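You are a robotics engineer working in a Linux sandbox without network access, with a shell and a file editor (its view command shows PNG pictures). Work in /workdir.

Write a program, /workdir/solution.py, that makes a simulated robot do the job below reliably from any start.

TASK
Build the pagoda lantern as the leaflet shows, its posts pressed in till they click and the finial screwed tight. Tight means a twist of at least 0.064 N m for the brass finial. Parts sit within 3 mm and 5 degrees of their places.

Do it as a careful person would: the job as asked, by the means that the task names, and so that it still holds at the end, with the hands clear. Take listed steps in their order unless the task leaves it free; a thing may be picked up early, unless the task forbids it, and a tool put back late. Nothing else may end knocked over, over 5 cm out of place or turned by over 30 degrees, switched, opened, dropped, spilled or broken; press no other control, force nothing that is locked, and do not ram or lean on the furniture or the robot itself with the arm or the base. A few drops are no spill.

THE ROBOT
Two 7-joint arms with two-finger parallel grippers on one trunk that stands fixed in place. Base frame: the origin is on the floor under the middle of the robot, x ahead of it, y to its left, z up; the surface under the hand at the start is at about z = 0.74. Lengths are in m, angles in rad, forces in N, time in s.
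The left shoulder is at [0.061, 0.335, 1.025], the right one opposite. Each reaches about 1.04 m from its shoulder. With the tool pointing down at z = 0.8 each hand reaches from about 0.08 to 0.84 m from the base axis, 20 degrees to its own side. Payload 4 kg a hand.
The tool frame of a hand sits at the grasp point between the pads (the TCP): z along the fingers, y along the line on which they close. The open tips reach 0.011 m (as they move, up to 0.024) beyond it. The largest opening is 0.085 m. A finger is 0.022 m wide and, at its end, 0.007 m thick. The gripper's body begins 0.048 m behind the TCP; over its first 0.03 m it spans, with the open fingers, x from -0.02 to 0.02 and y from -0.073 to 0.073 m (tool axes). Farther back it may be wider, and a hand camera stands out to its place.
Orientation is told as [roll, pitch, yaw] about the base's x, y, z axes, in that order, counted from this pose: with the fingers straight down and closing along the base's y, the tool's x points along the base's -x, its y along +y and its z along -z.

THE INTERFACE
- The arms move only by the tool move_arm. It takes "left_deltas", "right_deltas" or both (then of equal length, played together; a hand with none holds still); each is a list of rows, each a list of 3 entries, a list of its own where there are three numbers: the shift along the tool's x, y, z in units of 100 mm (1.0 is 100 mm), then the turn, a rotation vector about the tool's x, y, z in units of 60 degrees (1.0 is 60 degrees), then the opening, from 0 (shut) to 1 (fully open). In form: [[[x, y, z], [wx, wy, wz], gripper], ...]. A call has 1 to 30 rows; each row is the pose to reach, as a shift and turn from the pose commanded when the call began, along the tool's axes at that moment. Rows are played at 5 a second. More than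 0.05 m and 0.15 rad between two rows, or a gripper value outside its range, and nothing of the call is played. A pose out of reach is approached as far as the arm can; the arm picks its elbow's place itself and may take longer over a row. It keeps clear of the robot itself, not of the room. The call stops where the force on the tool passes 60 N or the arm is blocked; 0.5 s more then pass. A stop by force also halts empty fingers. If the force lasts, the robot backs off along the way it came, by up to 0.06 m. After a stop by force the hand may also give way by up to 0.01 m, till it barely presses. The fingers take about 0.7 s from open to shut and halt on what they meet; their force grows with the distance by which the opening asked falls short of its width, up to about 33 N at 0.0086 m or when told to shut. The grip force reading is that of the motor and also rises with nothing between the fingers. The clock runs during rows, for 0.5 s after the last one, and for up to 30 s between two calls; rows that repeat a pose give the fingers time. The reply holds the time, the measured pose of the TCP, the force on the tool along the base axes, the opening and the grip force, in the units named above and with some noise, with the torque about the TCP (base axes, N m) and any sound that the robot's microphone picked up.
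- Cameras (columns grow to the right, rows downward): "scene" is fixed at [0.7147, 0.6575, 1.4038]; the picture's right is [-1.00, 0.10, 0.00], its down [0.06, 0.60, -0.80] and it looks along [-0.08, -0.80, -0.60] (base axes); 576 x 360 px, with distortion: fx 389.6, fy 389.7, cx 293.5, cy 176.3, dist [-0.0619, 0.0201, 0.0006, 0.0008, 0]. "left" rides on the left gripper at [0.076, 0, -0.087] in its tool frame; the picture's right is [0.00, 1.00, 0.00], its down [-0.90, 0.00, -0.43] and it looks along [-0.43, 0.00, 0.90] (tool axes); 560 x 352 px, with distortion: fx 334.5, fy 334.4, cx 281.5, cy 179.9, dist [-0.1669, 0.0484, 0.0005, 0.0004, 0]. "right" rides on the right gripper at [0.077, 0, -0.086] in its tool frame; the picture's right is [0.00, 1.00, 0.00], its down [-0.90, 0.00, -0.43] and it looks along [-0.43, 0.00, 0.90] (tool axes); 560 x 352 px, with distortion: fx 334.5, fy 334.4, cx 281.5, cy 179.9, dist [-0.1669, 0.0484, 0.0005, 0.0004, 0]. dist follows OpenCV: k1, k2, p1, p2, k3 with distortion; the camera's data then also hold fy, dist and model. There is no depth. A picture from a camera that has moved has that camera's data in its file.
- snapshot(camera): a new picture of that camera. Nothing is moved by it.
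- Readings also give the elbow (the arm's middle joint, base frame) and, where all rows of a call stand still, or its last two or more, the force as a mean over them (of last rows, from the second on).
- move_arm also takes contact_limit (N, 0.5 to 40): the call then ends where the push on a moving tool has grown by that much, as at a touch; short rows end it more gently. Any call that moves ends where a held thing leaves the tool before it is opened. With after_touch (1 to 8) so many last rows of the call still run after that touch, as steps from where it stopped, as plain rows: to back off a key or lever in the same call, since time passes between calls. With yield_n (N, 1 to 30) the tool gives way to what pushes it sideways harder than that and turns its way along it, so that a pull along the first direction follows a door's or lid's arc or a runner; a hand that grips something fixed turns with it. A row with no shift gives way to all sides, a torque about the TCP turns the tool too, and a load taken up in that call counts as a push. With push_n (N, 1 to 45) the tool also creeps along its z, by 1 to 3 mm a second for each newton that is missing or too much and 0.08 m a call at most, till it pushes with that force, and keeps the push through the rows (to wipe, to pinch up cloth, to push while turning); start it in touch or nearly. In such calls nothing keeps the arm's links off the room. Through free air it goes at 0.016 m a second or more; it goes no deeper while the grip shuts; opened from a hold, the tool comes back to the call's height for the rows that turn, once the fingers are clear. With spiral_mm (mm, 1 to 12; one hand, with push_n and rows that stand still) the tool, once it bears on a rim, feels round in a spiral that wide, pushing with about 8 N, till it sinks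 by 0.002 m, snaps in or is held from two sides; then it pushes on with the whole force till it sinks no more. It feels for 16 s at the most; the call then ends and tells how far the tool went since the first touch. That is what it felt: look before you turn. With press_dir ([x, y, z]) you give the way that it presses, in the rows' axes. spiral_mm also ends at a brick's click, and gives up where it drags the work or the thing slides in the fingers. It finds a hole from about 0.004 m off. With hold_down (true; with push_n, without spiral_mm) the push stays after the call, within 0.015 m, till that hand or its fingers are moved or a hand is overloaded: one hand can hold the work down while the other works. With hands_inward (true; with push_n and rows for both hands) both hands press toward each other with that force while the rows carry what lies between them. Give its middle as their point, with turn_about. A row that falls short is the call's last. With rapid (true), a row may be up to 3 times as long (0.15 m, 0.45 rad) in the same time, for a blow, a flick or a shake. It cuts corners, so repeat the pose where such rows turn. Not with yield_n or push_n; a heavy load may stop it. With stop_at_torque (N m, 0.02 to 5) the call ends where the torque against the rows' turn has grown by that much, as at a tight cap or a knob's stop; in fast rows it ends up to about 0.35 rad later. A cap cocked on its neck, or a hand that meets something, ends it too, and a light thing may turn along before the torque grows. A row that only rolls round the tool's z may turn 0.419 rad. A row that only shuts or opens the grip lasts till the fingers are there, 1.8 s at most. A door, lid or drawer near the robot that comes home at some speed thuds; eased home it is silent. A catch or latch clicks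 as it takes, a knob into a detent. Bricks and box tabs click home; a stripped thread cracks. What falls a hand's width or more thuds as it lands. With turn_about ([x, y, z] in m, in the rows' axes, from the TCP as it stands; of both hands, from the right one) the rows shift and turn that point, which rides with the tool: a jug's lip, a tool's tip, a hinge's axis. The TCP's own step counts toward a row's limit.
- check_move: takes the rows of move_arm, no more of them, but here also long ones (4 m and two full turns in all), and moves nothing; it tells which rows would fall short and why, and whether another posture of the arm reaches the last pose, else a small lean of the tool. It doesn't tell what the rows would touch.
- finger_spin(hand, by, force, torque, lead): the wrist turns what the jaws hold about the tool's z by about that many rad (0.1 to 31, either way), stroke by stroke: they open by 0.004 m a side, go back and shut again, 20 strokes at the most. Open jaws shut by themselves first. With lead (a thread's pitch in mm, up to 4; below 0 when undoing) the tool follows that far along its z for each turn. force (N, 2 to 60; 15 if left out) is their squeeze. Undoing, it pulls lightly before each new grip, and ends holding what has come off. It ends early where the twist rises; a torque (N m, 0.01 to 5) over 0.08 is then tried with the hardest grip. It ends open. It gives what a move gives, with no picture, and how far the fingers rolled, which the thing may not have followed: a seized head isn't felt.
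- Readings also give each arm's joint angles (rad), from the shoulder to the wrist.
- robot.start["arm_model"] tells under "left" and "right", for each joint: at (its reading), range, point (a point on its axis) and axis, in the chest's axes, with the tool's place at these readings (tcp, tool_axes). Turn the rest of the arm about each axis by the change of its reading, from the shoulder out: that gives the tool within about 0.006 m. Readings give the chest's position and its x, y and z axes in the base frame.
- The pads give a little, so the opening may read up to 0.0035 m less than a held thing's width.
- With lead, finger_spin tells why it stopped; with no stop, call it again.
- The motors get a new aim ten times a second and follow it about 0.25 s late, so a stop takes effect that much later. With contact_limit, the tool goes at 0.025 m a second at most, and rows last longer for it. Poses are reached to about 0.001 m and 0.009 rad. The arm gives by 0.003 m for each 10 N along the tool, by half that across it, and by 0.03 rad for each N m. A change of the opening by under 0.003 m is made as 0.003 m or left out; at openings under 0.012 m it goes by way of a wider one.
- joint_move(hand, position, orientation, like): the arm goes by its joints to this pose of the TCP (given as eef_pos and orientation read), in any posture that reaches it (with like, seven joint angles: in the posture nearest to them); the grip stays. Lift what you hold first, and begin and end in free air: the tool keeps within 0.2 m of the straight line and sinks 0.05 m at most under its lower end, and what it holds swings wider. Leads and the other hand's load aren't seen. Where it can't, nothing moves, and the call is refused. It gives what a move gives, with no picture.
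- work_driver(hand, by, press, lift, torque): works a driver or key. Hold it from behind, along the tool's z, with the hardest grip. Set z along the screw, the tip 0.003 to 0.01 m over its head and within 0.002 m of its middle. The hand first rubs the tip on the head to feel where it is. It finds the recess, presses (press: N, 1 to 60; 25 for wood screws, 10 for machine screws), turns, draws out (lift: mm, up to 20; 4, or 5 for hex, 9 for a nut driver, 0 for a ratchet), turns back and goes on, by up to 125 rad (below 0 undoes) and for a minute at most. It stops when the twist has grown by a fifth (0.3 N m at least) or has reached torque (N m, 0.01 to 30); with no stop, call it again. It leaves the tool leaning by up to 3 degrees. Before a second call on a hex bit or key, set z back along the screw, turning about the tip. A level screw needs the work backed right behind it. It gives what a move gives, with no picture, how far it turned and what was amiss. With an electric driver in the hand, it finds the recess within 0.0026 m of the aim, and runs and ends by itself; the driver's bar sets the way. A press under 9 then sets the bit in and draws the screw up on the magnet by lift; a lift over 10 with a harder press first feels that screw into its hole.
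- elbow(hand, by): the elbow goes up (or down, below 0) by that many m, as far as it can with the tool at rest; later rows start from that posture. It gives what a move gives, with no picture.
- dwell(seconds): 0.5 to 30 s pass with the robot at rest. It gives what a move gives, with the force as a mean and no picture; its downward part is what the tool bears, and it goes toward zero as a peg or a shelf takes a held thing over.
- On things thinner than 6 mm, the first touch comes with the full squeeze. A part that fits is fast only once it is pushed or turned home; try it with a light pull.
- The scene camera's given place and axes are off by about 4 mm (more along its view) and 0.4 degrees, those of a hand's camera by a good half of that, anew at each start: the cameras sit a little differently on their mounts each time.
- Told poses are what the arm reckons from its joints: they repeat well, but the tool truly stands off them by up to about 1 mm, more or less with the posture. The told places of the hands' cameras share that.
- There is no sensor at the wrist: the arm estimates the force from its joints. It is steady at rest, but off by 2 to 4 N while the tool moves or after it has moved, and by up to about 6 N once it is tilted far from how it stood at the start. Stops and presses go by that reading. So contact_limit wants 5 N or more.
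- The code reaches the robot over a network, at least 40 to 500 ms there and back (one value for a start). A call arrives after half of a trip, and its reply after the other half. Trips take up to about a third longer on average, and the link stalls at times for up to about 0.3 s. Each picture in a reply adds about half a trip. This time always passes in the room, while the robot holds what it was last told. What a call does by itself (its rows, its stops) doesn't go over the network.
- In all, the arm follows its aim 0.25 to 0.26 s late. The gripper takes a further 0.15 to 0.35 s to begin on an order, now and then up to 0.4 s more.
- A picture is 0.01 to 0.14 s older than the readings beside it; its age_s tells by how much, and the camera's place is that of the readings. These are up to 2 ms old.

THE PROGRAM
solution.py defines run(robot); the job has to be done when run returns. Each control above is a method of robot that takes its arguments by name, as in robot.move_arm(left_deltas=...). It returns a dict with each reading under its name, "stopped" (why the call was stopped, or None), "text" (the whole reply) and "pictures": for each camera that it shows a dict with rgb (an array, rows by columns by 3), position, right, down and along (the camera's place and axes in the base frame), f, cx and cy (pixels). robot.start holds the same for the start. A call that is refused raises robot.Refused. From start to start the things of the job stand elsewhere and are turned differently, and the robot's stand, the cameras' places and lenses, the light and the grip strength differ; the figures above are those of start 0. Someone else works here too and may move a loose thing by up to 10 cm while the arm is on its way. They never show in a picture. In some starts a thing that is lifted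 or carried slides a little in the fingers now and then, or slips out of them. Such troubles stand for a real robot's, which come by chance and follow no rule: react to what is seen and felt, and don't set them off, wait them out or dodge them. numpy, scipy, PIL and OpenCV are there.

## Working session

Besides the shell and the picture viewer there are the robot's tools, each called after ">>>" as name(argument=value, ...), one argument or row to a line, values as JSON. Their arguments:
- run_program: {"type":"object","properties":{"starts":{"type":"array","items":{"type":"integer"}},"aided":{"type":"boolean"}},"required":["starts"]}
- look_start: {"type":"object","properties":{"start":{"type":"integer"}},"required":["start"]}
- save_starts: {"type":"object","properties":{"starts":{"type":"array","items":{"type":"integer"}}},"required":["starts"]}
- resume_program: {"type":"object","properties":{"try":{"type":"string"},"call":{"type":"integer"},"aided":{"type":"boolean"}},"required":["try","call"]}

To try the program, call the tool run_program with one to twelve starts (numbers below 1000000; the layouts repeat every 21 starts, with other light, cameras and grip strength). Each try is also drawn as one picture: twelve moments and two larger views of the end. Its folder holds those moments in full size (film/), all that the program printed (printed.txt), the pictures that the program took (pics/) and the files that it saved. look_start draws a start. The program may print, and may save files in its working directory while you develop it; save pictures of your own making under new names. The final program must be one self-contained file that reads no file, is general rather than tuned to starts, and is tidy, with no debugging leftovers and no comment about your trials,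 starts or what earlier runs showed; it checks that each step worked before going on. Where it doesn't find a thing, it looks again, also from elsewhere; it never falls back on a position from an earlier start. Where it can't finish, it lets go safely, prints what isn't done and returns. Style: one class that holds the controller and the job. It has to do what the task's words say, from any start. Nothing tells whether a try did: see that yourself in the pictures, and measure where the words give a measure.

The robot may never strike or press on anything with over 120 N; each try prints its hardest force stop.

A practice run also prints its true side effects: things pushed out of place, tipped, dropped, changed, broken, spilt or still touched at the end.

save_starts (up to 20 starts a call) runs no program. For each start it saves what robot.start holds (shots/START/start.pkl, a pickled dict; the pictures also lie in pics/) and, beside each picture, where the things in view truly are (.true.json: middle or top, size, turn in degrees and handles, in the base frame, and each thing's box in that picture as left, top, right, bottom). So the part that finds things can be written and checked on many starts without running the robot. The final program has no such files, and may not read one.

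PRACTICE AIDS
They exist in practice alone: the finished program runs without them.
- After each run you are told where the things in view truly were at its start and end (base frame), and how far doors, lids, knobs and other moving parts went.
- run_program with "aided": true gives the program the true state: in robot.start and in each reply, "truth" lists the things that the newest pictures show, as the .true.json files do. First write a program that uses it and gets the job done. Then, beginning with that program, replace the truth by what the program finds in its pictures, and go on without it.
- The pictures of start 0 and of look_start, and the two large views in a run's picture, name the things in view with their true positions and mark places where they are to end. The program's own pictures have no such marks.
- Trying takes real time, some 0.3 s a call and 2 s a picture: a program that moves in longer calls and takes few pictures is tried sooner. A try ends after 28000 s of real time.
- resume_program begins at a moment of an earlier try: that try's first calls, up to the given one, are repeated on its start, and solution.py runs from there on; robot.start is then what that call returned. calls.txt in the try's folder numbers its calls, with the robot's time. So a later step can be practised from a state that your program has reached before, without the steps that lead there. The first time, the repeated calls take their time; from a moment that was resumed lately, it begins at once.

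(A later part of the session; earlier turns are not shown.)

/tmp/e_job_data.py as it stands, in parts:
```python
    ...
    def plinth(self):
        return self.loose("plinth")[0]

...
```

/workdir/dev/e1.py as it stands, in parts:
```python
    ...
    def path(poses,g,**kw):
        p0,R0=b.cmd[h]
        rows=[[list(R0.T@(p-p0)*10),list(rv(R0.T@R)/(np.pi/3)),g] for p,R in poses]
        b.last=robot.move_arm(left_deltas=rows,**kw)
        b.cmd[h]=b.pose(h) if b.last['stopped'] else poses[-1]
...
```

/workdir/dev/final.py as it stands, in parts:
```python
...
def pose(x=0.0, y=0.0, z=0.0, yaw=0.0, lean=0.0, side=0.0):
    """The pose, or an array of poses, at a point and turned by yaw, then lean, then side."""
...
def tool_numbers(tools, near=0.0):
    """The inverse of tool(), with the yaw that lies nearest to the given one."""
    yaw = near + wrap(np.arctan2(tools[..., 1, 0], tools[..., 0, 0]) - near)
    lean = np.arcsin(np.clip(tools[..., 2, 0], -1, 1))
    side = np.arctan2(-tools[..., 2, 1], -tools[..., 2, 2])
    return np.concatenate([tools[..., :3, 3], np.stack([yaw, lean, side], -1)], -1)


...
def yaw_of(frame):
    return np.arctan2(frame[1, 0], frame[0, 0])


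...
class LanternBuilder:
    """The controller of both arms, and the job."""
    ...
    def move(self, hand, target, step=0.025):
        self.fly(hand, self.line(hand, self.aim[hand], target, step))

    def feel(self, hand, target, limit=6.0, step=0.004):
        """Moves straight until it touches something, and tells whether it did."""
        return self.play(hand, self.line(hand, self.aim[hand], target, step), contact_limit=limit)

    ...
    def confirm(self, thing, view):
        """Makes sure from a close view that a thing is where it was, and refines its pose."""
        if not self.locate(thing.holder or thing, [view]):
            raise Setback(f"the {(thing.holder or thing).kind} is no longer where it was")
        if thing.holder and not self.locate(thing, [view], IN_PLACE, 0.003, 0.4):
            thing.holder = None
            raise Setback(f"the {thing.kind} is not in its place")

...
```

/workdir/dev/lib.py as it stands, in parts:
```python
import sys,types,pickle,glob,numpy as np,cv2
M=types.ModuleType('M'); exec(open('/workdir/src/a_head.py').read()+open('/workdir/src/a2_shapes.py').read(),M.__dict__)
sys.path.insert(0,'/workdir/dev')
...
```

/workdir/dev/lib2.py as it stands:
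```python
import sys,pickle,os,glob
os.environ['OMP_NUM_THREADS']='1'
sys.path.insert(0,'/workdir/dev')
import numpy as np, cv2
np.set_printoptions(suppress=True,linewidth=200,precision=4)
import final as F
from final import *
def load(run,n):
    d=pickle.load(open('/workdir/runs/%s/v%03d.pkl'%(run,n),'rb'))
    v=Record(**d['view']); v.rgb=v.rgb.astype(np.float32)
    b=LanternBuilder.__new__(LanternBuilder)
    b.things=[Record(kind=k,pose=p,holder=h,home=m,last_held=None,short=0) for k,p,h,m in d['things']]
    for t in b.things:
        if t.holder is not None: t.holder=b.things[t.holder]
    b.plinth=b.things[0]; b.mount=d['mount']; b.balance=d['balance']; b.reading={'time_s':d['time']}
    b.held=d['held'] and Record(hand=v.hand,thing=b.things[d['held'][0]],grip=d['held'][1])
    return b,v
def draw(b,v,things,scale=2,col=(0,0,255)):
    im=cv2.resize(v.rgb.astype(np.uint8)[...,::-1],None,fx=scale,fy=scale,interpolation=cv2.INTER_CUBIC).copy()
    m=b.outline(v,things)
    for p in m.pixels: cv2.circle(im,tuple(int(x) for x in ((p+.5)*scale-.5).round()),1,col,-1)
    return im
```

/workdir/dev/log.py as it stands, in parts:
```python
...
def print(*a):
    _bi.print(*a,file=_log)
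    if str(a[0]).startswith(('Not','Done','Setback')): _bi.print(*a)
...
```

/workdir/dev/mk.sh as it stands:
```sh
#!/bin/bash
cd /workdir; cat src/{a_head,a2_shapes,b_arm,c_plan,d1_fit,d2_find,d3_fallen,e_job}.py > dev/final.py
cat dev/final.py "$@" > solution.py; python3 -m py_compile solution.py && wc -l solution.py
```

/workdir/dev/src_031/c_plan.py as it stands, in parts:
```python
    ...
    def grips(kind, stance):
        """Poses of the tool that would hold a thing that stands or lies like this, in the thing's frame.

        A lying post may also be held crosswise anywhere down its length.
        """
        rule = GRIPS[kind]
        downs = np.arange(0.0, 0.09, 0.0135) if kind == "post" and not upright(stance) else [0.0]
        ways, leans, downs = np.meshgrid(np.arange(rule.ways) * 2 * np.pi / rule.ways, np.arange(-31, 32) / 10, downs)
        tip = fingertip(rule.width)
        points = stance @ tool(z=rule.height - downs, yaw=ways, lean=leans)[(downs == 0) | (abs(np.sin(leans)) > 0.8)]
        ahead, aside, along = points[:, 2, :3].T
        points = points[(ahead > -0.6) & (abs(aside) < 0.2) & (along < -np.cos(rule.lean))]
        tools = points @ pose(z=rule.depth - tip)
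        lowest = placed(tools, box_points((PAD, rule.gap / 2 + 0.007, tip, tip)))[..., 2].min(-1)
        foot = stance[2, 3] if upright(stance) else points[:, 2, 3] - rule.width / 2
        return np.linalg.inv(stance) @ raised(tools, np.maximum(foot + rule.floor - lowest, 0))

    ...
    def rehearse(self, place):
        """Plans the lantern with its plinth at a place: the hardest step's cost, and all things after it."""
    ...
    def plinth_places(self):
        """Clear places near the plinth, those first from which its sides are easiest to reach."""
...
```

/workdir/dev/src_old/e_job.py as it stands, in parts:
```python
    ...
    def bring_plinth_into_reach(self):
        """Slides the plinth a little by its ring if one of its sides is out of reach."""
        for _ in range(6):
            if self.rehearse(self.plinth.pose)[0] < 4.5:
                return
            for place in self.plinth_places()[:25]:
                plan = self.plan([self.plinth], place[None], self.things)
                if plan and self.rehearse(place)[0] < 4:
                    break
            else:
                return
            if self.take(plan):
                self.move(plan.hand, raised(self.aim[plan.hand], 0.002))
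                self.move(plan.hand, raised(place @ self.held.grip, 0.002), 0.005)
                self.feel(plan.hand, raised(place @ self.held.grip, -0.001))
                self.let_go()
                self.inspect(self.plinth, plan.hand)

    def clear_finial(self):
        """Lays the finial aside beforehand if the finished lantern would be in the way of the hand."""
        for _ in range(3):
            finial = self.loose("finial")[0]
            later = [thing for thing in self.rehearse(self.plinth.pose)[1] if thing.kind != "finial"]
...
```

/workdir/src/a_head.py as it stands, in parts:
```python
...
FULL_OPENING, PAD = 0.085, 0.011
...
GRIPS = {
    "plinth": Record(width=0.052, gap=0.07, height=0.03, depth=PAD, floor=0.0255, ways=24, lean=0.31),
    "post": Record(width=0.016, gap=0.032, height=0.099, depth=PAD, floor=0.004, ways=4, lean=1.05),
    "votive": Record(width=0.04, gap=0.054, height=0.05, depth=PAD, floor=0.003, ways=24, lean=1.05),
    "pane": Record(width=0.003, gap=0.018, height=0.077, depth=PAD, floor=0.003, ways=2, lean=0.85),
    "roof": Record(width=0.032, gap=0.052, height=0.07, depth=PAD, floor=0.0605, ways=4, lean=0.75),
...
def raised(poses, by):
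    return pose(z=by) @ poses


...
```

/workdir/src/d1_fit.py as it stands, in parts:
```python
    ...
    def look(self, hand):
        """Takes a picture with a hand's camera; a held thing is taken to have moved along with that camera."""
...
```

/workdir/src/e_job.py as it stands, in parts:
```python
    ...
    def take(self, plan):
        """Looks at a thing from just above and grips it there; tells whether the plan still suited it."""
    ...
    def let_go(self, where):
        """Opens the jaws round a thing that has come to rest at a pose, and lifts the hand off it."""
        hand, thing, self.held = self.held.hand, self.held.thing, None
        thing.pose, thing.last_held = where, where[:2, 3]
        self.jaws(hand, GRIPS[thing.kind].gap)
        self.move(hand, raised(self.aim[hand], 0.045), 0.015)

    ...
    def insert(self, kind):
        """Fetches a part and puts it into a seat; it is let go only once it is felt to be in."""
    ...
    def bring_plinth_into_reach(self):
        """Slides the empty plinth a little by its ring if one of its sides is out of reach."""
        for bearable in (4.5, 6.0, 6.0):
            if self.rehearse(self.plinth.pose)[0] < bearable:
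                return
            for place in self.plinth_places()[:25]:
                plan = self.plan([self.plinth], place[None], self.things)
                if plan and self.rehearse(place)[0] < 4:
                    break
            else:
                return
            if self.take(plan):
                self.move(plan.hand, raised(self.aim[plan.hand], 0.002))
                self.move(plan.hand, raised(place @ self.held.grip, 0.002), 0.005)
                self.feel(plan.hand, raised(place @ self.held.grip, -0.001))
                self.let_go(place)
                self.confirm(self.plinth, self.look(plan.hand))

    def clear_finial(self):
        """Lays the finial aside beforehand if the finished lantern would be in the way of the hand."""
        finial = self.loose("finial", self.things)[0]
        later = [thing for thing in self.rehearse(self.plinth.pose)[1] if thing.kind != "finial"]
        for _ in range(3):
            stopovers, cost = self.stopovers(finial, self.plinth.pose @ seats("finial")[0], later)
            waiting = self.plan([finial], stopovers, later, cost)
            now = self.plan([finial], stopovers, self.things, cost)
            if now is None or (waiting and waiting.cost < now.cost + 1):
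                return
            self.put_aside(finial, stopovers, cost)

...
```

```bash
cd /workdir; dev/mk.sh; cat > /tmp/p1.py <<'E'
import sys; sys.path.insert(0,'/workdir/dev')
from lib2 import *
for r in ('031_start98','027_start77','027_start67','026_start56','020_start4','031_start92'):
    print(r)
    for n in range(16,27):
        b,v=load(r,n)
        x=[x for x in v.truth if x['name']=='lantern plinth']
        if b.things[6].holder is b.plinth or not x: continue
        print('  ',n,'held' if b.held else '    ',b.plinth.pose[:2,3],'%.1f'%(np.degrees(yaw_of(b.plinth.pose))%90),x[0]['centre'],[ (k,x[0][k]%90) for k in x[0] if k.startswith(('turn','yaw'))],'tool yaw %.1f'%np.degrees(tool_numbers(v.tool)[3]),v.opening)
E
python3 /tmp/p1.py
```

```text
1465 solution.py
031_start98
   16      [0.7229 0.076 ] 84.1 [0.722, 0.076, 0.756] [('yaw', 84.0)] tool yaw 83.0 0.0852
   17      [0.7226 0.0754] 84.1 [0.722, 0.076, 0.756] [('yaw', 84.0)] tool yaw -35.9 0.0703
   18 held [0.7224 0.0757] 84.1 [0.721, 0.076, 0.756] [('yaw', 84.0)] tool yaw -36.0 0.052
   19      [0.7097 0.0829] 19.9 [0.711, 0.082, 0.756] [('yaw', 5.0)] tool yaw -10.3 0.0701
   20      [0.7125 0.0826] 4.6 [0.711, 0.082, 0.756] [('yaw', 5.0)] tool yaw -25.0 0.0701
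   21 held [0.7125 0.0827] 4.6 [0.711, 0.082, 0.756] [('yaw', 5.0)] tool yaw -25.4 0.052
   22      [0.7125 0.0826] 21.8 [0.71, 0.082, 0.756] [('yaw', 9.0)] tool yaw -8.4 0.0701
   23      [0.7118 0.0819] 9.5 [0.71, 0.082, 0.756] [('yaw', 9.0)] tool yaw -35.2 0.0701
   24 held [0.7117 0.0818] 9.4 [0.71, 0.082, 0.756] [('yaw', 9.0)] tool yaw -35.7 0.0499
   25      [0.7118 0.0819] 26.7 [0.71, 0.081, 0.756] [('yaw', 25.0)] tool yaw -17.9 0.0701
   26      [0.7119 0.0817] 25.3 [0.71, 0.081, 0.756] [('yaw', 25.0)] tool yaw -58.1 0.0439
027_start77
   16      [0.7218 0.0761] 84.1 [0.722, 0.076, 0.756] [('yaw', 84.0)] tool yaw 41.7 0.0851
   17      [0.7208 0.0759] 84.2 [0.722, 0.076, 0.756] [('yaw', 84.0)] tool yaw -35.6 0.0703
   18 held [0.7202 0.0765] 83.9 [0.721, 0.076, 0.756] [('yaw', 84.0)] tool yaw -36.2 0.0521
   19      [0.7078 0.0834] 20.0 [0.713, 0.082, 0.756] [('yaw', 4.0)] tool yaw -9.9 0.0699
   20      [0.7118 0.0826] 4.4 [0.713, 0.082, 0.756] [('yaw', 4.0)] tool yaw -25.4 0.0699
   21 held [0.7119 0.0822] 4.6 [0.713, 0.082, 0.756] [('yaw', 4.0)] tool yaw -25.4 0.0521
   22      [0.7118 0.0826] 21.6 [0.713, 0.082, 0.756] [('yaw', 9.0)] tool yaw -8.4 0.0703
   23      [0.7116 0.0824] 9.0 [0.713, 0.082, 0.756] [('yaw', 9.0)] tool yaw -36.0 0.0703
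   24 held [0.7117 0.0827] 9.1 [0.713, 0.082, 0.756] [('yaw', 9.0)] tool yaw -35.9 0.0502
   25      [0.7116 0.0824] 26.2 [0.713, 0.082, 0.756] [('yaw', 23.0)] tool yaw -18.9 0.0699
   26      [0.7119 0.0816] 23.5 [0.713, 0.082, 0.756] [('yaw', 23.0)] tool yaw -58.7 0.0441
027_start67
   16      [0.7652 0.2105] 6.4 [0.765, 0.21, 0.756] [('yaw', 6.0)] tool yaw 53.2 0.0851
   17      [0.7654 0.2096] 6.3 [0.765, 0.21, 0.756] [('yaw', 6.0)] tool yaw -23.7 0.0704
   18 held [0.7655 0.2097] 6.3 [0.765, 0.21, 0.756] [('yaw', 6.0)] tool yaw -23.7 0.052
   19      [0.7579 0.1966] 32.1 [0.757, 0.197, 0.756] [('yaw', 17.0)] tool yaw 2.4 0.0701
   20      [0.7579 0.1964] 17.4 [0.757, 0.197, 0.756] [('yaw', 17.0)] tool yaw -12.5 0.0701
   21 held [0.7578 0.197 ] 17.2 [0.757, 0.197, 0.757] [('yaw', 17.0)] tool yaw -12.9 0.052
   22      [0.7579 0.1964] 34.6 [0.757, 0.197, 0.756] [('yaw', 24.0)] tool yaw 4.4 0.0704
   23      [0.7576 0.1963] 23.8 [0.757, 0.197, 0.756] [('yaw', 24.0)] tool yaw -21.2 0.0704
   24 held [0.7575 0.1966] 23.8 [0.757, 0.197, 0.756] [('yaw', 24.0)] tool yaw -21.2 0.0499
   25      [0.7576 0.1963] 32.4 [0.758, 0.197, 0.756] [('yaw', 32.0)] tool yaw -12.6 0.0707
   26      [0.7587 0.1959] 31.9 [0.758, 0.197, 0.756] [('yaw', 32.0)] tool yaw -88.8 0.0317
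026_start56
   16      [0.7212 0.0749] 84.0 [0.722, 0.076, 0.756] [('yaw', 84.0)] tool yaw 41.8 0.085
   17      [0.722 0.076] 84.1 [0.722, 0.076, 0.756] [('yaw', 84.0)] tool yaw 0.0 0.085
   18      [0.722 0.076] 84.1 [0.722, 0.076, 0.756] [('yaw', 84.0)] tool yaw 0.2 0.085
   19      [0.722 0.076] 84.1 [0.722, 0.076, 0.756] [('yaw', 84.0)] tool yaw -0.1 0.085
   20      [0.722 0.076] 84.1 [0.722, 0.076, 0.756] [('yaw', 84.0)] tool yaw -0.1 0.085
   21      [0.722 0.076] 84.1 [0.722, 0.076, 0.756] [('yaw', 84.0)] tool yaw -0.1 0.085
   22      [0.722 0.076] 84.1 [0.722, 0.076, 0.756] [('yaw', 84.0)] tool yaw -0.1 0.085
   23      [0.722 0.076] 84.1 [0.722, 0.076, 0.756] [('yaw', 84.0)] tool yaw -0.1 0.085
   24      [0.722 0.076] 84.1 [0.722, 0.076, 0.756] [('yaw', 84.0)] tool yaw -0.1 0.085
   25      [0.7218 0.0761] 84.1 [0.722, 0.076, 0.756] [('yaw', 84.0)] tool yaw -0.1 0.085
   26      [0.7218 0.0761] 84.1 [0.722, 0.076, 0.756] [('yaw', 84.0)] tool yaw -0.1 0.085
020_start4
   16      [0.765 0.21 ] 6.2 [0.765, 0.21, 0.756] [('yaw', 6.0)] tool yaw 72.3 0.0851
   17      [0.7647 0.2102] 6.3 [0.765, 0.21, 0.756] [('yaw', 6.0)] tool yaw -23.7 0.0703
   18 held [0.7647 0.2101] 5.9 [0.765, 0.211, 0.756] [('yaw', 6.0)] tool yaw -24.1 0.0522
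   19      [0.7647 0.2102] 32.0 [0.764, 0.21, 0.756] [('yaw', 17.0)] tool yaw 1.9 0.0699
   20      [0.7639 0.2094] 16.7 [0.764, 0.21, 0.756] [('yaw', 17.0)] tool yaw -13.5 0.0699
   21 held [0.764 0.21 ] 16.5 [0.764, 0.21, 0.756] [('yaw', 17.0)] tool yaw -13.4 0.0522
   22      [0.7639 0.2094] 33.8 [0.764, 0.209, 0.756] [('yaw', 25.0)] tool yaw 4.0 0.0707
   23      [0.764  0.2091] 24.8 [0.764, 0.209, 0.756] [('yaw', 25.0)] tool yaw -20.1 0.0707
   24 held [0.7634 0.2091] 24.8 [0.764, 0.209, 0.756] [('yaw', 25.0)] tool yaw -20.2 0.05
   25      [0.764  0.2091] 33.4 [0.765, 0.21, 0.756] [('yaw', 33.0)] tool yaw -11.6 0.0699
   26      [0.7654 0.2092] 32.6 [0.765, 0.21, 0.756] [('yaw', 33.0)] tool yaw -89.3 0.0314
031_start92
   16      [ 0.7095 -0.0224] 85.1 [0.71, -0.023, 0.756] [('yaw', 85.0)] tool yaw 28.3 0.085
   17      [ 0.7095 -0.0228] 85.1 [0.71, -0.023, 0.756] [('yaw', 85.0)] tool yaw 40.2 0.0706
   18 held [ 0.7093 -0.0231] 85.3 [0.71, -0.023, 0.756] [('yaw', 85.0)] tool yaw 40.3 0.0499
   19      [ 0.7095 -0.0228] 67.9 [0.711, -0.024, 0.756] [('yaw', 71.0)] tool yaw 22.9 0.0706
   20      [ 0.7102 -0.023 ] 70.9 [0.711, -0.024, 0.756] [('yaw', 71.0)] tool yaw 81.4 0.0445
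   21 held [ 0.7102 -0.023 ] 70.9 [0.711, -0.024, 0.756] [('yaw', 71.0)] tool yaw 81.4 0.0269
   22      [ 0.7102 -0.023 ] 70.9 [0.711, -0.024, 0.756] [('yaw', 71.0)] tool yaw -6.6 0.0316
   23 held [ 0.7102 -0.023 ] 70.9 [0.711, -0.024, 0.756] [('yaw', 71.0)] tool yaw -6.7 0.016
   24 held [ 0.7102 -0.023 ] 70.9 [0.711, -0.024, 0.756] [('yaw', 71.0)] tool yaw -20.5 0.016
   25      [ 0.71   -0.0241] 70.7 [0.711, -0.024, 0.756] [('yaw', 71.0)] tool yaw -6.5 0.032
   26 held [ 0.71   -0.0241] 70.7 [0.711, -0.024, 0.756] [('yaw', 71.0)] tool yaw -6.5 0.016
```

```bash
cd /workdir; python3 - <<'E'
p='src/e_job.py'; s=open(p).read()
a=s.index('        for bearable in (4.5'); b=s.index('    def clear_finial')
s=s[:a]+'''        if self.rehearse(self.plinth.pose)[0] < 4.5:
            return
        for place in self.plinth_places()[:25]:
            if self.plan([self.plinth], place[None], self.things) and self.rehearse(place)[0] < 4:
                break
        else:
            return
        for _ in range(3):
            plan = self.plan([self.plinth], place[None], self.things)
            if plan and self.take(plan):
                self.move(plan.hand, raised(self.aim[plan.hand], 0.002))
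                self.move(plan.hand, raised(place @ self.held.grip, 0.002), 0.005)
                self.feel(plan.hand, raised(place @ self.held.grip, -0.001))
                self.let_go(place)
                self.confirm(self.plinth, self.look(plan.hand))
                if self.rehearse(self.plinth.pose)[0] < 6:
                    return

'''+s[b:]
open(p,'w').write(s)
p='src/a_head.py'; s=open(p).read()
s=s.replace('Record(width=0.052, gap=0.07, height=0.03, depth=PAD, floor=0.0255, ways=24, lean=0.31)','Record(width=0.05, gap=0.07, height=0.03, depth=PAD, floor=0.0255, ways=12, lean=0.31)')
open(p,'w').write(s)
p='src/c_plan.py'; s=open(p).read()
s=s.replace('''        A lying post may also be held crosswise anywhere down its length.
        """
        rule = GRIPS[kind]
''','''        The plinth is held by the flats of its ring; a lying post may also be held crosswise anywhere down its length.
        """
        rule = GRIPS[kind]
        ways = (np.arange(rule.ways) + (0.5 if kind == "plinth" else 0.0)) * 2 * np.pi / rule.ways
''')
s=s.replace("np.meshgrid(np.arange(rule.ways) * 2 * np.pi / rule.ways, np.arange(-31, 32) / 10, downs)","np.meshgrid(ways, np.arange(-31, 32) / 10, downs)")
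open(p,'w').write(s)
E
dev/mk.sh dev/log.py; python3 dev/lint.py; cat dev/slip2.py
```

```text
1538 solution.py
unused run 1467
unused __init__ 349
unused local free_seats {'self'}
unused local matches {'score'}
no docstring: ['wrap', 'unit', 'raised', 'distance', 'yaw_of', 'upright', 'middle', 'run', 'thing', '__init__', 'measured', 'bearing', 'nearest_hand', 'move', 'rest_pose', 'rest', 'camera', 'group', 'put', 'views_round', 'shortfall', 'look_over', 'active_hand', 'undone', 'spread', 'usable', 'seen', 'scores', 'grip', 'least_lean', 'turn', 'errors']

# ---- dev: one emulated slip per listed kind
_take=LanternBuilder.take
def _t(s,plan):
    if not hasattr(_S,'todo'):
        _S.rng=_rng(s); _S.todo={k:int(_S.rng.integers(n)) for k,n in _KINDS.items()}
    r=_take(s,plan); k=plan.thing.kind
    if r and k in _S.todo:
        _S.todo[k]-=1
        if _S.todo[k]==-1: _S.drop=int(_S.rng.integers(5,12))
    return r
LanternBuilder.take=_t
```

```bash
cd /workdir; python3 - <<'E'
import cv2
im=cv2.imread('runs/031_start80/film.png'); print(im.shape)
h=im.shape[0]; cv2.imwrite('view/a.png',im[int(h*0.55):])
E
awk '$2>199 && $2<206' runs/031_start91/q.txt | cut -d' ' -f1,2,10-
```

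```text
(1000, 1280, 3)
right 199.6 0.7328 0.0262 0.898 0.4976 0.365 0.002 0.0 0.3 0.1 14.2
right 201.8 0.7328 0.0258 0.8968 0.4976 0.368 0.002 0.0 -5.3 -2.7 24.4
right 203.6 0.7298 0.0244 0.914 0.5046 0.337 -0.003 0.0 -1.7 -0.3 -1.2
```

View /workdir/view/a.png

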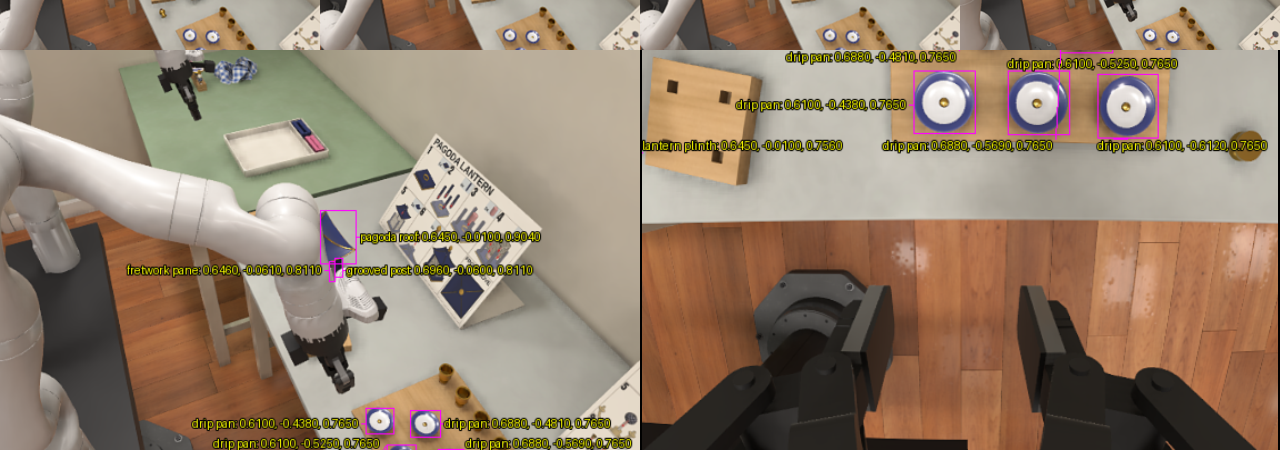

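```bash
cd /workdir
cat > dev/miss_pane.py <<'E'

_aim=LanternBuilder.aim_at
def _a(s,seat):
    g=_aim(s,seat); t=s.held.thing
    if t.kind=='pane' and not hasattr(t,'missed'):
        t.missed=True; _S.k=getattr(_S,'k',0)+1
        d=[(0.007,0),(-0.007,0),(0.005,0.004),(-0.005,-0.004)][_S.k%4]
        print('MISS',d); return g@pose(*d)
    return g
LanternBuilder.aim_at=_a
E
dev/mk.sh dev/log.py dev/miss_pane.py
```

```text
1548 solution.py
```

>>> run_program(
  starts=[109,119,112,113],
  aided=true,
)

```text
start 109: the program ran to its end; ended at 1166 s after 489 calls; force stops 0; side effects: none; picture: runs/034_start109/film.png
truly, at the start (base frame, m): lantern plinth middle [0.765, 0.21, 0.756], turned 6.0 degrees; fretwork pane middle [0.599, 0.325, 0.793], turned -3.0 degrees; fretwork pane middle [0.596, 0.275, 0.793], turned -3.0 degrees; fretwork pane middle [0.593, 0.225, 0.793], turned -3.0 degrees; fretwork pane middle [0.59, 0.175, 0.793], turned -3.0 degrees; pink votive middle [0.569, -0.103, 0.77], turned -32.0 degrees; pagoda roof middle [0.713, -0.008, 0.784], turned -98.0 degrees; grooved post middle [0.572, -0.182, 0.808], turned -89.0 degrees; grooved post middle [0.573, -0.242, 0.808], turned -89.0 degrees; grooved post middle [0.633, -0.241, 0.808], turned -89.0 degrees; grooved post middle [0.632, -0.181, 0.808], turned -89.0 degrees; brass finial middle [0.578, 0.051, 0.754], turned 111.0 degrees; pane block middle [0.595, 0.25, 0.753], turned -93.0 degrees; post block middle [0.602, -0.211, 0.751], turned -89.0 degrees; drip pan middle [0.61, -0.338, 0.765], turned -90.0 degrees; drip pan middle [0.688, -0.381, 0.765], turned -90.0 degrees
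truly, at the end (base frame, m): lantern plinth middle [0.758, 0.197, 0.756], turned 36.0 degrees; fretwork pane middle [0.717, 0.168, 0.811], turned -53.0 degrees; fretwork pane middle [0.788, 0.156, 0.811], turned 36.0 degrees; pagoda roof middle [0.758, 0.197, 0.904], turned -143.0 degrees; grooved post middle [0.688, 0.208, 0.811], turned 35.0 degrees; grooved post middle [0.828, 0.186, 0.811], turned 36.0 degrees; grooved post middle [0.747, 0.127, 0.811], turned -143.0 degrees; brass finial middle [0.758, 0.197, 0.959], turned 157.0 degrees; drip pan middle [0.61, -0.425, 0.765], turned -90.0 degrees; drip pan middle [0.61, -0.512, 0.765], turned -90.0 degrees; drip pan middle [0.61, -0.338, 0.765], turned -90.0 degrees; drip pan middle [0.688, -0.469, 0.765], turned -90.0 degrees; drip pan middle [0.688, -0.381, 0.765], turned -90.0 degrees; peg board middle [0.7, -0.425, 0.753], turned -90.0 degrees; pane block middle [0.595, 0.25, 0.753], turned -93.0 degrees; post block middle [0.601, -0.21, 0.751], turned -89.0 degrees
Done: the lantern is built.

start 119: the program ran to its end; ended at 1372 s after 646 calls; force stops 0; side effects: none; picture: runs/034_start119/film.png
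truly, at the start (base frame, m): lantern plinth middle [0.722, 0.076, 0.756], turned 174.0 degrees; fretwork pane middle [0.624, 0.348, 0.793], turned -6.0 degrees; fretwork pane middle [0.619, 0.299, 0.793], turned -6.0 degrees; fretwork pane middle [0.615, 0.249, 0.793], turned -6.0 degrees; fretwork pane middle [0.61, 0.199, 0.793], turned -6.0 degrees; pink votive middle [0.848, 0.182, 0.77], turned 171.0 degrees; pagoda roof middle [0.747, -0.119, 0.784], turned -91.0 degrees; grooved post middle [0.552, -0.136, 0.808], turned -97.0 degrees; grooved post middle [0.545, -0.196, 0.808], turned -97.0 degrees; grooved post middle [0.604, -0.203, 0.808], turned -97.0 degrees; grooved post middle [0.611, -0.143, 0.808], turned -97.0 degrees; brass finial middle [0.551, 0.093, 0.754], turned 121.0 degrees; post block middle [0.578, -0.169, 0.751], turned -97.0 degrees; pane block middle [0.617, 0.274, 0.753], turned -96.0 degrees; drip pan middle [0.61, -0.338, 0.765], turned -90.0 degrees; drip pan middle [0.61, -0.425, 0.765], turned -90.0 degrees
truly, at the end (base frame, m): lantern plinth middle [0.711, 0.084, 0.756], turned -162.0 degrees; fretwork pane middle [0.664, 0.069, 0.811], turned -72.0 degrees; pagoda roof middle [0.712, 0.084, 0.904], turned -72.0 degrees; grooved post middle [0.649, 0.116, 0.811], turned -72.0 degrees; brass finial middle [0.712, 0.084, 0.959], turned 104.0 degrees; drip pan middle [0.61, -0.425, 0.765], turned -90.0 degrees; drip pan middle [0.61, -0.512, 0.765], turned -90.0 degrees; drip pan middle [0.61, -0.338, 0.765], turned -90.0 degrees; drip pan middle [0.688, -0.469, 0.765], turned -90.0 degrees; drip pan middle [0.688, -0.381, 0.765], turned -90.0 degrees; peg board middle [0.7, -0.425, 0.753], turned -90.0 degrees; pane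 block middle [0.617, 0.274, 0.753], turned -95.0 degrees; plain brass cup middle [0.785, -0.425, 0.771], turned -90.0 degrees; plain brass cup middle [0.785, -0.485, 0.771], turned -90.0 degrees; plain brass cup middle [0.785, -0.365, 0.771], turned -90.0 degrees; blue-banded cup middle [0.785, -0.545, 0.771], turned -90.0 degrees
Setback: the finial slipped out of the fingers
Setback: the finial is not to be seen
Setback: the pane is not in its place
Setback: the finial slipped out of the fingers
Done: the lantern is built.

start 112: the program ran to its end; ended at 1159 s after 493 calls; force stops 0; side effects: none; picture: runs/034_start112/film.png
truly, at the start (base frame, m): lantern plinth middle [0.676, 0.069, 0.756], turned -84.0 degrees; fretwork pane middle [0.614, 0.348, 0.793], turned -8.0 degrees; fretwork pane middle [0.607, 0.298, 0.793], turned -8.0 degrees; fretwork pane middle [0.599, 0.249, 0.793], turned -8.0 degrees; fretwork pane middle [0.592, 0.199, 0.793], turned -8.0 degrees; pink votive middle [0.718, 0.296, 0.77], turned 146.0 degrees; pagoda roof middle [0.743, -0.141, 0.784], turned -78.0 degrees; grooved post middle [0.538, -0.167, 0.808], turned -88.0 degrees; grooved post middle [0.541, -0.227, 0.808], turned -88.0 degrees; grooved post middle [0.601, -0.224, 0.808], turned -88.0 degrees; grooved post middle [0.598, -0.165, 0.808], turned -88.0 degrees; brass finial middle [0.79, 0.242, 0.754], turned -110.0 degrees; post block middle [0.569, -0.196, 0.751], turned -88.0 degrees; drip pan middle [0.61, -0.338, 0.765], turned -90.0 degrees; drip pan middle [0.61, -0.425, 0.765], turned -90.0 degrees; drip pan middle [0.688, -0.381, 0.765], turned -90.0 degrees
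truly, at the end (base frame, m): lantern plinth middle [0.677, 0.07, 0.756], turned -85.0 degrees; fretwork pane middle [0.671, 0.119, 0.811], turned 6.0 degrees; pagoda roof middle [0.677, 0.07, 0.904], turned -84.0 degrees; grooved post middle [0.722, 0.124, 0.811], turned 4.0 degrees; grooved post middle [0.622, 0.115, 0.811], turned -85.0 degrees; brass finial middle [0.677, 0.07, 0.959], turned 47.0 degrees; drip pan middle [0.61, -0.425, 0.765], turned -90.0 degrees; drip pan middle [0.61, -0.512, 0.765], turned -90.0 degrees; drip pan middle [0.61, -0.338, 0.765], turned -90.0 degrees; drip pan middle [0.688, -0.469, 0.765], turned -90.0 degrees; drip pan middle [0.688, -0.381, 0.765], turned -90.0 degrees; pane block middle [0.603, 0.273, 0.753], turned -98.0 degrees; peg board middle [0.7, -0.425, 0.753], turned -90.0 degrees; plain brass cup middle [0.785, -0.425, 0.771], turned -90.0 degrees; post block middle [0.569, -0.196, 0.751], turned -87.0 degrees; plain brass cup middle [0.785, -0.485, 0.771], turned -90.0 degrees
Setback: the pane is not in its place
Done: the lantern is built.

start 113: the program ran to its end; ended at 1212 s after 473 calls; force stops 0; side effects: none; picture: runs/034_start113/film.png
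truly, at the start (base frame, m): lantern plinth middle [0.71, -0.023, 0.756], turned 85.0 degrees; fretwork pane middle [0.597, 0.264, 0.793], turned 3.0 degrees; fretwork pane middle [0.6, 0.214, 0.793], turned 3.0 degrees; fretwork pane middle [0.603, 0.164, 0.793], turned 3.0 degrees; fretwork pane middle [0.605, 0.114, 0.793], turned 3.0 degrees; pink votive middle [0.805, 0.119, 0.77], turned -171.0 degrees; pagoda roof middle [0.768, -0.224, 0.784], turned -92.0 degrees; grooved post middle [0.572, -0.252, 0.808], turned -97.0 degrees; grooved post middle [0.565, -0.311, 0.808], turned -97.0 degrees; grooved post middle [0.624, -0.318, 0.808], turned -97.0 degrees; grooved post middle [0.631, -0.259, 0.808], turned -97.0 degrees; brass finial middle [0.592, -0.179, 0.754], turned -99.0 degrees; post block middle [0.598, -0.285, 0.751], turned -97.0 degrees; drip pan middle [0.61, -0.438, 0.765], turned -90.0 degrees; drip pan middle [0.61, -0.525, 0.765], turned -90.0 degrees; drip pan middle [0.688, -0.481, 0.765], turned -90.0 degrees
truly, at the end (base frame, m): lantern plinth middle [0.709, -0.025, 0.756], turned 69.0 degrees; fretwork pane middle [0.727, 0.021, 0.811], turned -21.0 degrees; fretwork pane middle [0.663, -0.008, 0.811], turned 69.0 degrees; fretwork pane middle [0.692, -0.072, 0.811], turned -21.0 degrees; fretwork pane middle [0.757, -0.043, 0.811], turned 69.0 degrees; pink votive middle [0.71, -0.026, 0.794], turned 137.0 degrees; pagoda roof middle [0.709, -0.026, 0.904], turned -21.0 degrees; grooved post middle [0.774, 0.003, 0.811], turned -110.0 degrees; grooved post middle [0.644, -0.054, 0.811], turned -21.0 degrees; grooved post middle [0.681, 0.039, 0.811], turned -21.0 degrees; brass finial middle [0.709, -0.026, 0.959], turned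 108.0 degrees; drip pan middle [0.61, -0.438, 0.765], turned -90.0 degrees; drip pan middle [0.61, -0.525, 0.765], turned -90.0 degrees; drip pan middle [0.688, -0.481, 0.765], turned -90.0 degrees; drip pan middle [0.61, -0.612, 0.765], turned -90.0 degrees; post block middle [0.597, -0.285, 0.751], turned -97.0 degrees
Setback: the finial is no longer where it was
Done: the lantern is built.
```

```bash
cd /workdir; for s in 109 119 112 113; do echo == $s; grep -E "MISS|regrip|lower pane|Setback|take plinth|plinth_into|press pane" runs/034_start$s/log.txt | cut -c1-110;  grep -B1 regrip_pane runs/034_start$s/log.txt | grep fit | cut -c1-100; done; grep -B8 -A1 "pane is not in" runs/034_start11{9,2}/log.txt -h | cut -c1-150; grep -m14 -E "plinth" runs/034_start109/log.txt | cut -c1-120
```

```text
== 109
 130.1 take plinth left True cost 0.1 [0.762, 0.211, 0.788, -0.154, 0.2, 0.0] op 0.0501 cpu 54
 150.0 take plinth left True cost 0.0 [0.756, 0.199, 0.788, -0.29, 0.2, 0.0] op 0.0501 cpu 57
 157.0 bring_plinth_into_reach [0.758 0.198 0.74 ] 0.56 cpu 59
MISS (-0.007, 0)
 401.3 lower pane short 100.4 [0.799, 0.233, 0.955, -0.953, 0.398, 0.003]
 418.8 regrip_pane op 0.0031
 445.8 lower pane short 1.1 [0.798, 0.228, 0.855, -1.014, 0.419, 0.017]
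MISS (0.005, 0.004)
 487.0 lower pane short 104.4 [0.778, 0.162, 0.956, 0.542, 0.39, -0.028]
 504.4 regrip_pane op 0.0031
 532.5 lower pane short 0.4 [0.784, 0.155, 0.853, 0.61, 0.381, -0.011]
MISS (-0.005, -0.004)
 576.8 lower pane short 101.7 [0.726, 0.232, 0.94, 0.587, 0.202, 0.003]
 594.9 regrip_pane op 0.0031
 609.0 lower pane short 0.4 [0.727, 0.237, 0.838, 0.618, 0.194, -0.002]
MISS (0.007, 0)
 652.5 lower pane short 103.5 [0.719, 0.169, 0.942, -0.903, 0.202, -0.01]
 670.9 regrip_pane op 0.0031
 687.4 lower pane short 0.5 [0.713, 0.172, 0.838, -0.925, 0.203, 0.005]
 418.8   fit v42 pane q 0.79 d [-4.6 -2.  -0. ] err [-4.1  0.3  0.9] tilt 0
 504.4   fit v48 pane q 0.76 d [-4.4 -2.3  0. ] err [-3.4  0.2 -0.6] tilt 0
 594.9   fit v54 pane q 0.87 d [-3.7 -0.3  0. ] err [-0.8  0.9  0.6] tilt 0
 670.9   fit v60 pane q 0.85 d [ 2.2 -0.1 -0. ] err [0.5 1.  1.2] tilt 0
== 119
 122.0 take plinth left True cost 0.1 [0.719, 0.076, 0.788, -0.366, 0.2, -0.0] op 0.0500 cpu 60
 129.2 bring_plinth_into_reach [0.71  0.082 0.74 ] -2.80 cpu 62
Setback: the finial slipped out of the fingers
Setback: the finial is not to be seen
 270.2 bring_plinth_into_reach [0.71  0.082 0.74 ] -2.80 cpu 101
MISS (-0.007, 0)
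 552.8 lower pane short 102.2 [0.757, 0.104, 0.956, -1.21, 0.407, -0.018]
 568.3 regrip_pane op 0.0032
 590.3 lower pane short 0.7 [0.755, 0.103, 0.854, -1.243, 0.401, 0.021]
MISS (0.005, 0.004)
 629.6 lower pane short 62.6 [0.721, 0.031, 0.899, 0.33, 0.351, 0.025]
 646.8 regrip_pane op 0.0032
 667.0 lower pane short 0.6 [0.722, 0.033, 0.837, 0.334, 0.286, -0.016]
MISS (-0.005, -0.004)
 715.1 lower pane short 6.2 [0.694, 0.131, 0.842, 0.309, 0.075, -0.014]
Setback: the pane is not in its place
 784.1 lower pane short 0.1 [0.694, 0.131, 0.837, 0.307, 0.1, -0.005]
MISS (0.007, 0)
 820.0 lower pane short 74.8 [0.66, 0.074, 0.912, -1.268, 0.18, 0.028]
 836.8 regrip_pane op 0.0032
 849.6 lower pane short -0.3 [0.662, 0.071, 0.837, -1.266, 0.104, 0.005]
Setback: the finial slipped out of the fingers
 568.3   fit v69 pane q 0.74 d [-1.1  1.2 -0. ] err [-3.   1.   0.4] tilt 0
 646.8   fit v75 pane q 0.97 d [-2.6 -0.4 -0. ] err [-4.3 -1.1 -0.1] tilt 0
 836.8   fit v97 pane q 0.90 d [ 1.9 -0.5 -0. ] err [-1.9 -0.8 -0.2] tilt 0
== 112
  87.8 bring_plinth_into_reach [0.676 0.069 0.74 ] 0.10 cpu 33
MISS (-0.007, 0)
 397.6 lower pane short 57.0 [0.725, 0.082, 0.91, -1.482, 0.354, 0.005]
 415.6 regrip_pane op 0.0033
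 437.4 lower pane short -0.2 [0.725, 0.08, 0.853, -1.47, 0.314, 0.018]
MISS (0.005, 0.004)
 479.9 lower pane short 0.8 [0.679, 0.02, 0.838, 0.103, 0.08, -0.007]
Setback: the pane is not in its place
 556.0 lower pane short 0.3 [0.68, 0.02, 0.837, 0.102, 0.099, 0.004]
MISS (-0.005, -0.004)
 593.9 lower pane short 63.2 [0.624, 0.07, 0.9, -1.475, 0.142, 0.037]
 612.9 regrip_pane op 0.0033
 628.0 lower pane short -0.4 [0.626, 0.068, 0.837, -1.456, 0.093, 0.003]
MISS (0.007, 0)
 670.2 lower pane short 102.5 [0.671, 0.121, 0.939, 0.112, 0.096, 0.0]
 687.9 regrip_pane op 0.0033
 707.7 lower pane short -0.1 [0.666, 0.119, 0.837, 0.114, 0.105, 0.002]
 415.6   fit v38 pane q 1.00 d [-3.   0.1  0. ] err [-3.7  0.7 -0.6] tilt 0
 612.9   fit v60 pane q 0.83 d [ 0.6  0.9 -0. ] err [ 0.   0.7 -0.1] tilt 0
 687.9   fit v66 pane q 0.84 d [ 3.1  0.4 -0. ] err [-0.9  1.  -0.3] tilt 0
== 113
 133.5 take plinth right True cost 0.0 [0.709, -0.025, 0.788, 0.7, 0.2, -0.0] op 0.0500 cpu 37
 141.9 bring_plinth_into_reach [ 0.71  -0.023  0.74 ] 1.20 cpu 39
MISS (-0.007, 0)
 475.3 lower pane short -0.3 [0.754, -0.046, 0.854, 1.208, 0.442, -0.009]
MISS (0.005, 0.004)
 529.5 lower pane short 103.3 [0.689, -0.061, 0.94, -0.419, 0.316, -0.005]
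 549.0 regrip_pane op 0.0032
 570.9 lower pane short 0.3 [0.688, -0.071, 0.837, -0.379, 0.305, 0.003]
MISS (-0.005, -0.004)
 620.9 lower pane short 77.7 [0.659, -0.018, 0.93, 1.205, 0.48, 0.0]
 638.7 regrip_pane op 0.0032
 660.0 lower pane short 0.3 [0.66, -0.014, 0.852, 1.205, 0.398, -0.012]
MISS (0.007, 0)
 725.2 lower pane short 0.2 [0.724, 0.023, 0.838, -0.367, 0.274, -0.019]
Setback: the finial is no longer where it was
 549.0   fit v45 pane q 0.97 d [-0.6 -0.   0. ] err [-0.6 -0.1  0.2] tilt 0
 638.7   fit v51 pane q 0.84 d [-1.8 -0.5 -0. ] err [-2.  -0.   0.4] tilt 0
 689.6 descend short 111.0 off [0.4 0.6]
 691.2 push 6 F [-2.9, 0.3, 5.7]
 713.0 call move_arm ['the left tool went since the first touch: [-0.0011, -0.0022, -0.0836]']
 713.0 push 6 F [1.4, -0.9, 1.9]
 715.1 descend short 6.2 off [-2.  -3.6]
 715.1 lower pane short 6.2 [0.694, 0.131, 0.842, 0.309, 0.075, -0.014]
 718.1   fit v81 plinth q 0.74 d [1.4 2.3 0. ] err [-1.  -0.8  0.5] tilt 0
 718.1   fit v81 pane q 0.15 d [ 0.8 -2.1 -0. ] err [ 4.1  3.1 -0. ] tilt 0
Setback: the pane is not in its place
 750.5   fit v89 plinth q 0.84 d [0.1 0.4 0. ] err [-0.9 -0.3  0.5] tilt 0
--
 465.0 descend short 105.3 off [-0.6 -0.2]
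 466.7 push 6 F [-1.1, 0.9, 5.1]
 477.6 call move_arm ['the left tool went since the first touch: [-0.0034, -0.0034, -0.0836]']
 477.6 push 6 F [0.4, -0.8, 0.4]
 479.9 descend short 0.8 off [-4.8 -4.7]
 479.9 lower pane short 0.8 [0.679, 0.02, 0.838, 0.103, 0.08, -0.007]
 483.1   fit v44 plinth q 0.81 d [-0.2 -0.4  0. ] err [-0.2  0.8  0.5] tilt 0
 483.1   fit v44 pane q 0.18 d [-0.  -0.3 -0. ] err [ 4.5  5.2 -0. ] tilt 0
Setback: the pane is not in its place
 518.9   fit v52 plinth q 0.87 d [ 0.4 -0.1  0. ] err [0.3 0.7 0.5] tilt 0
  64.9   fit v12 plinth q 0.93 d [ 1.  -1.2  0. ] err [-0.   0.8  0.5] tilt 0
  88.3   fit v16 plinth q 0.94 d [-0.5  0.1  0. ] err [-0.5  0.9  0.5] tilt 0
  88.3   fit v8 plinth q 0.91 d [ 0.2 -0.   0. ] err [-0.3  0.9  0.5] tilt 0
 123.5   fit v17 plinth q 0.94 d [-0.4  0.2  0. ] err [-0.7  1.1  0.5] tilt 0
 130.1   fit v18 plinth q 0.84 d [-0.   0.8 -0. ] err [-0.9  0.3  1. ] tilt 0
 130.1 take plinth left True cost 0.1 [0.762, 0.211, 0.788, -0.154, 0.2, 0.0] op 0.0501 cpu 54
 138.7   fit v19 plinth q 0.90 d [0.4 0.2 0. ] err [-0.4  0.1  0.5] tilt 0
 143.7   fit v20 plinth q 0.89 d [0.1 0.1 0. ] err [-0.3  0.2  0.5] tilt 0
 150.0   fit v21 plinth q 0.84 d [0.1 0.2 0. ] err [-0.3  0.2  0.7] tilt 0
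 150.0 take plinth left True cost 0.0 [0.756, 0.199, 0.788, -0.29, 0.2, 0.0] op 0.0501 cpu 57
 157.0   fit v22 plinth q 0.84 d [0.7 0.3 0. ] err [-0.2  0.2  0.5] tilt 0
 157.0 bring_plinth_into_reach [0.758 0.198 0.74 ] 0.56 cpu 59
 186.7   fit v25 plinth q 0.81 d [-0.2 -0.3  0. ] err [-0.3 -0.1  0.5] tilt 0
 217.6   fit v28 plinth q 0.93 d [0.3 0.1 0. ] err [0.  0.  0.5] tilt 0
```

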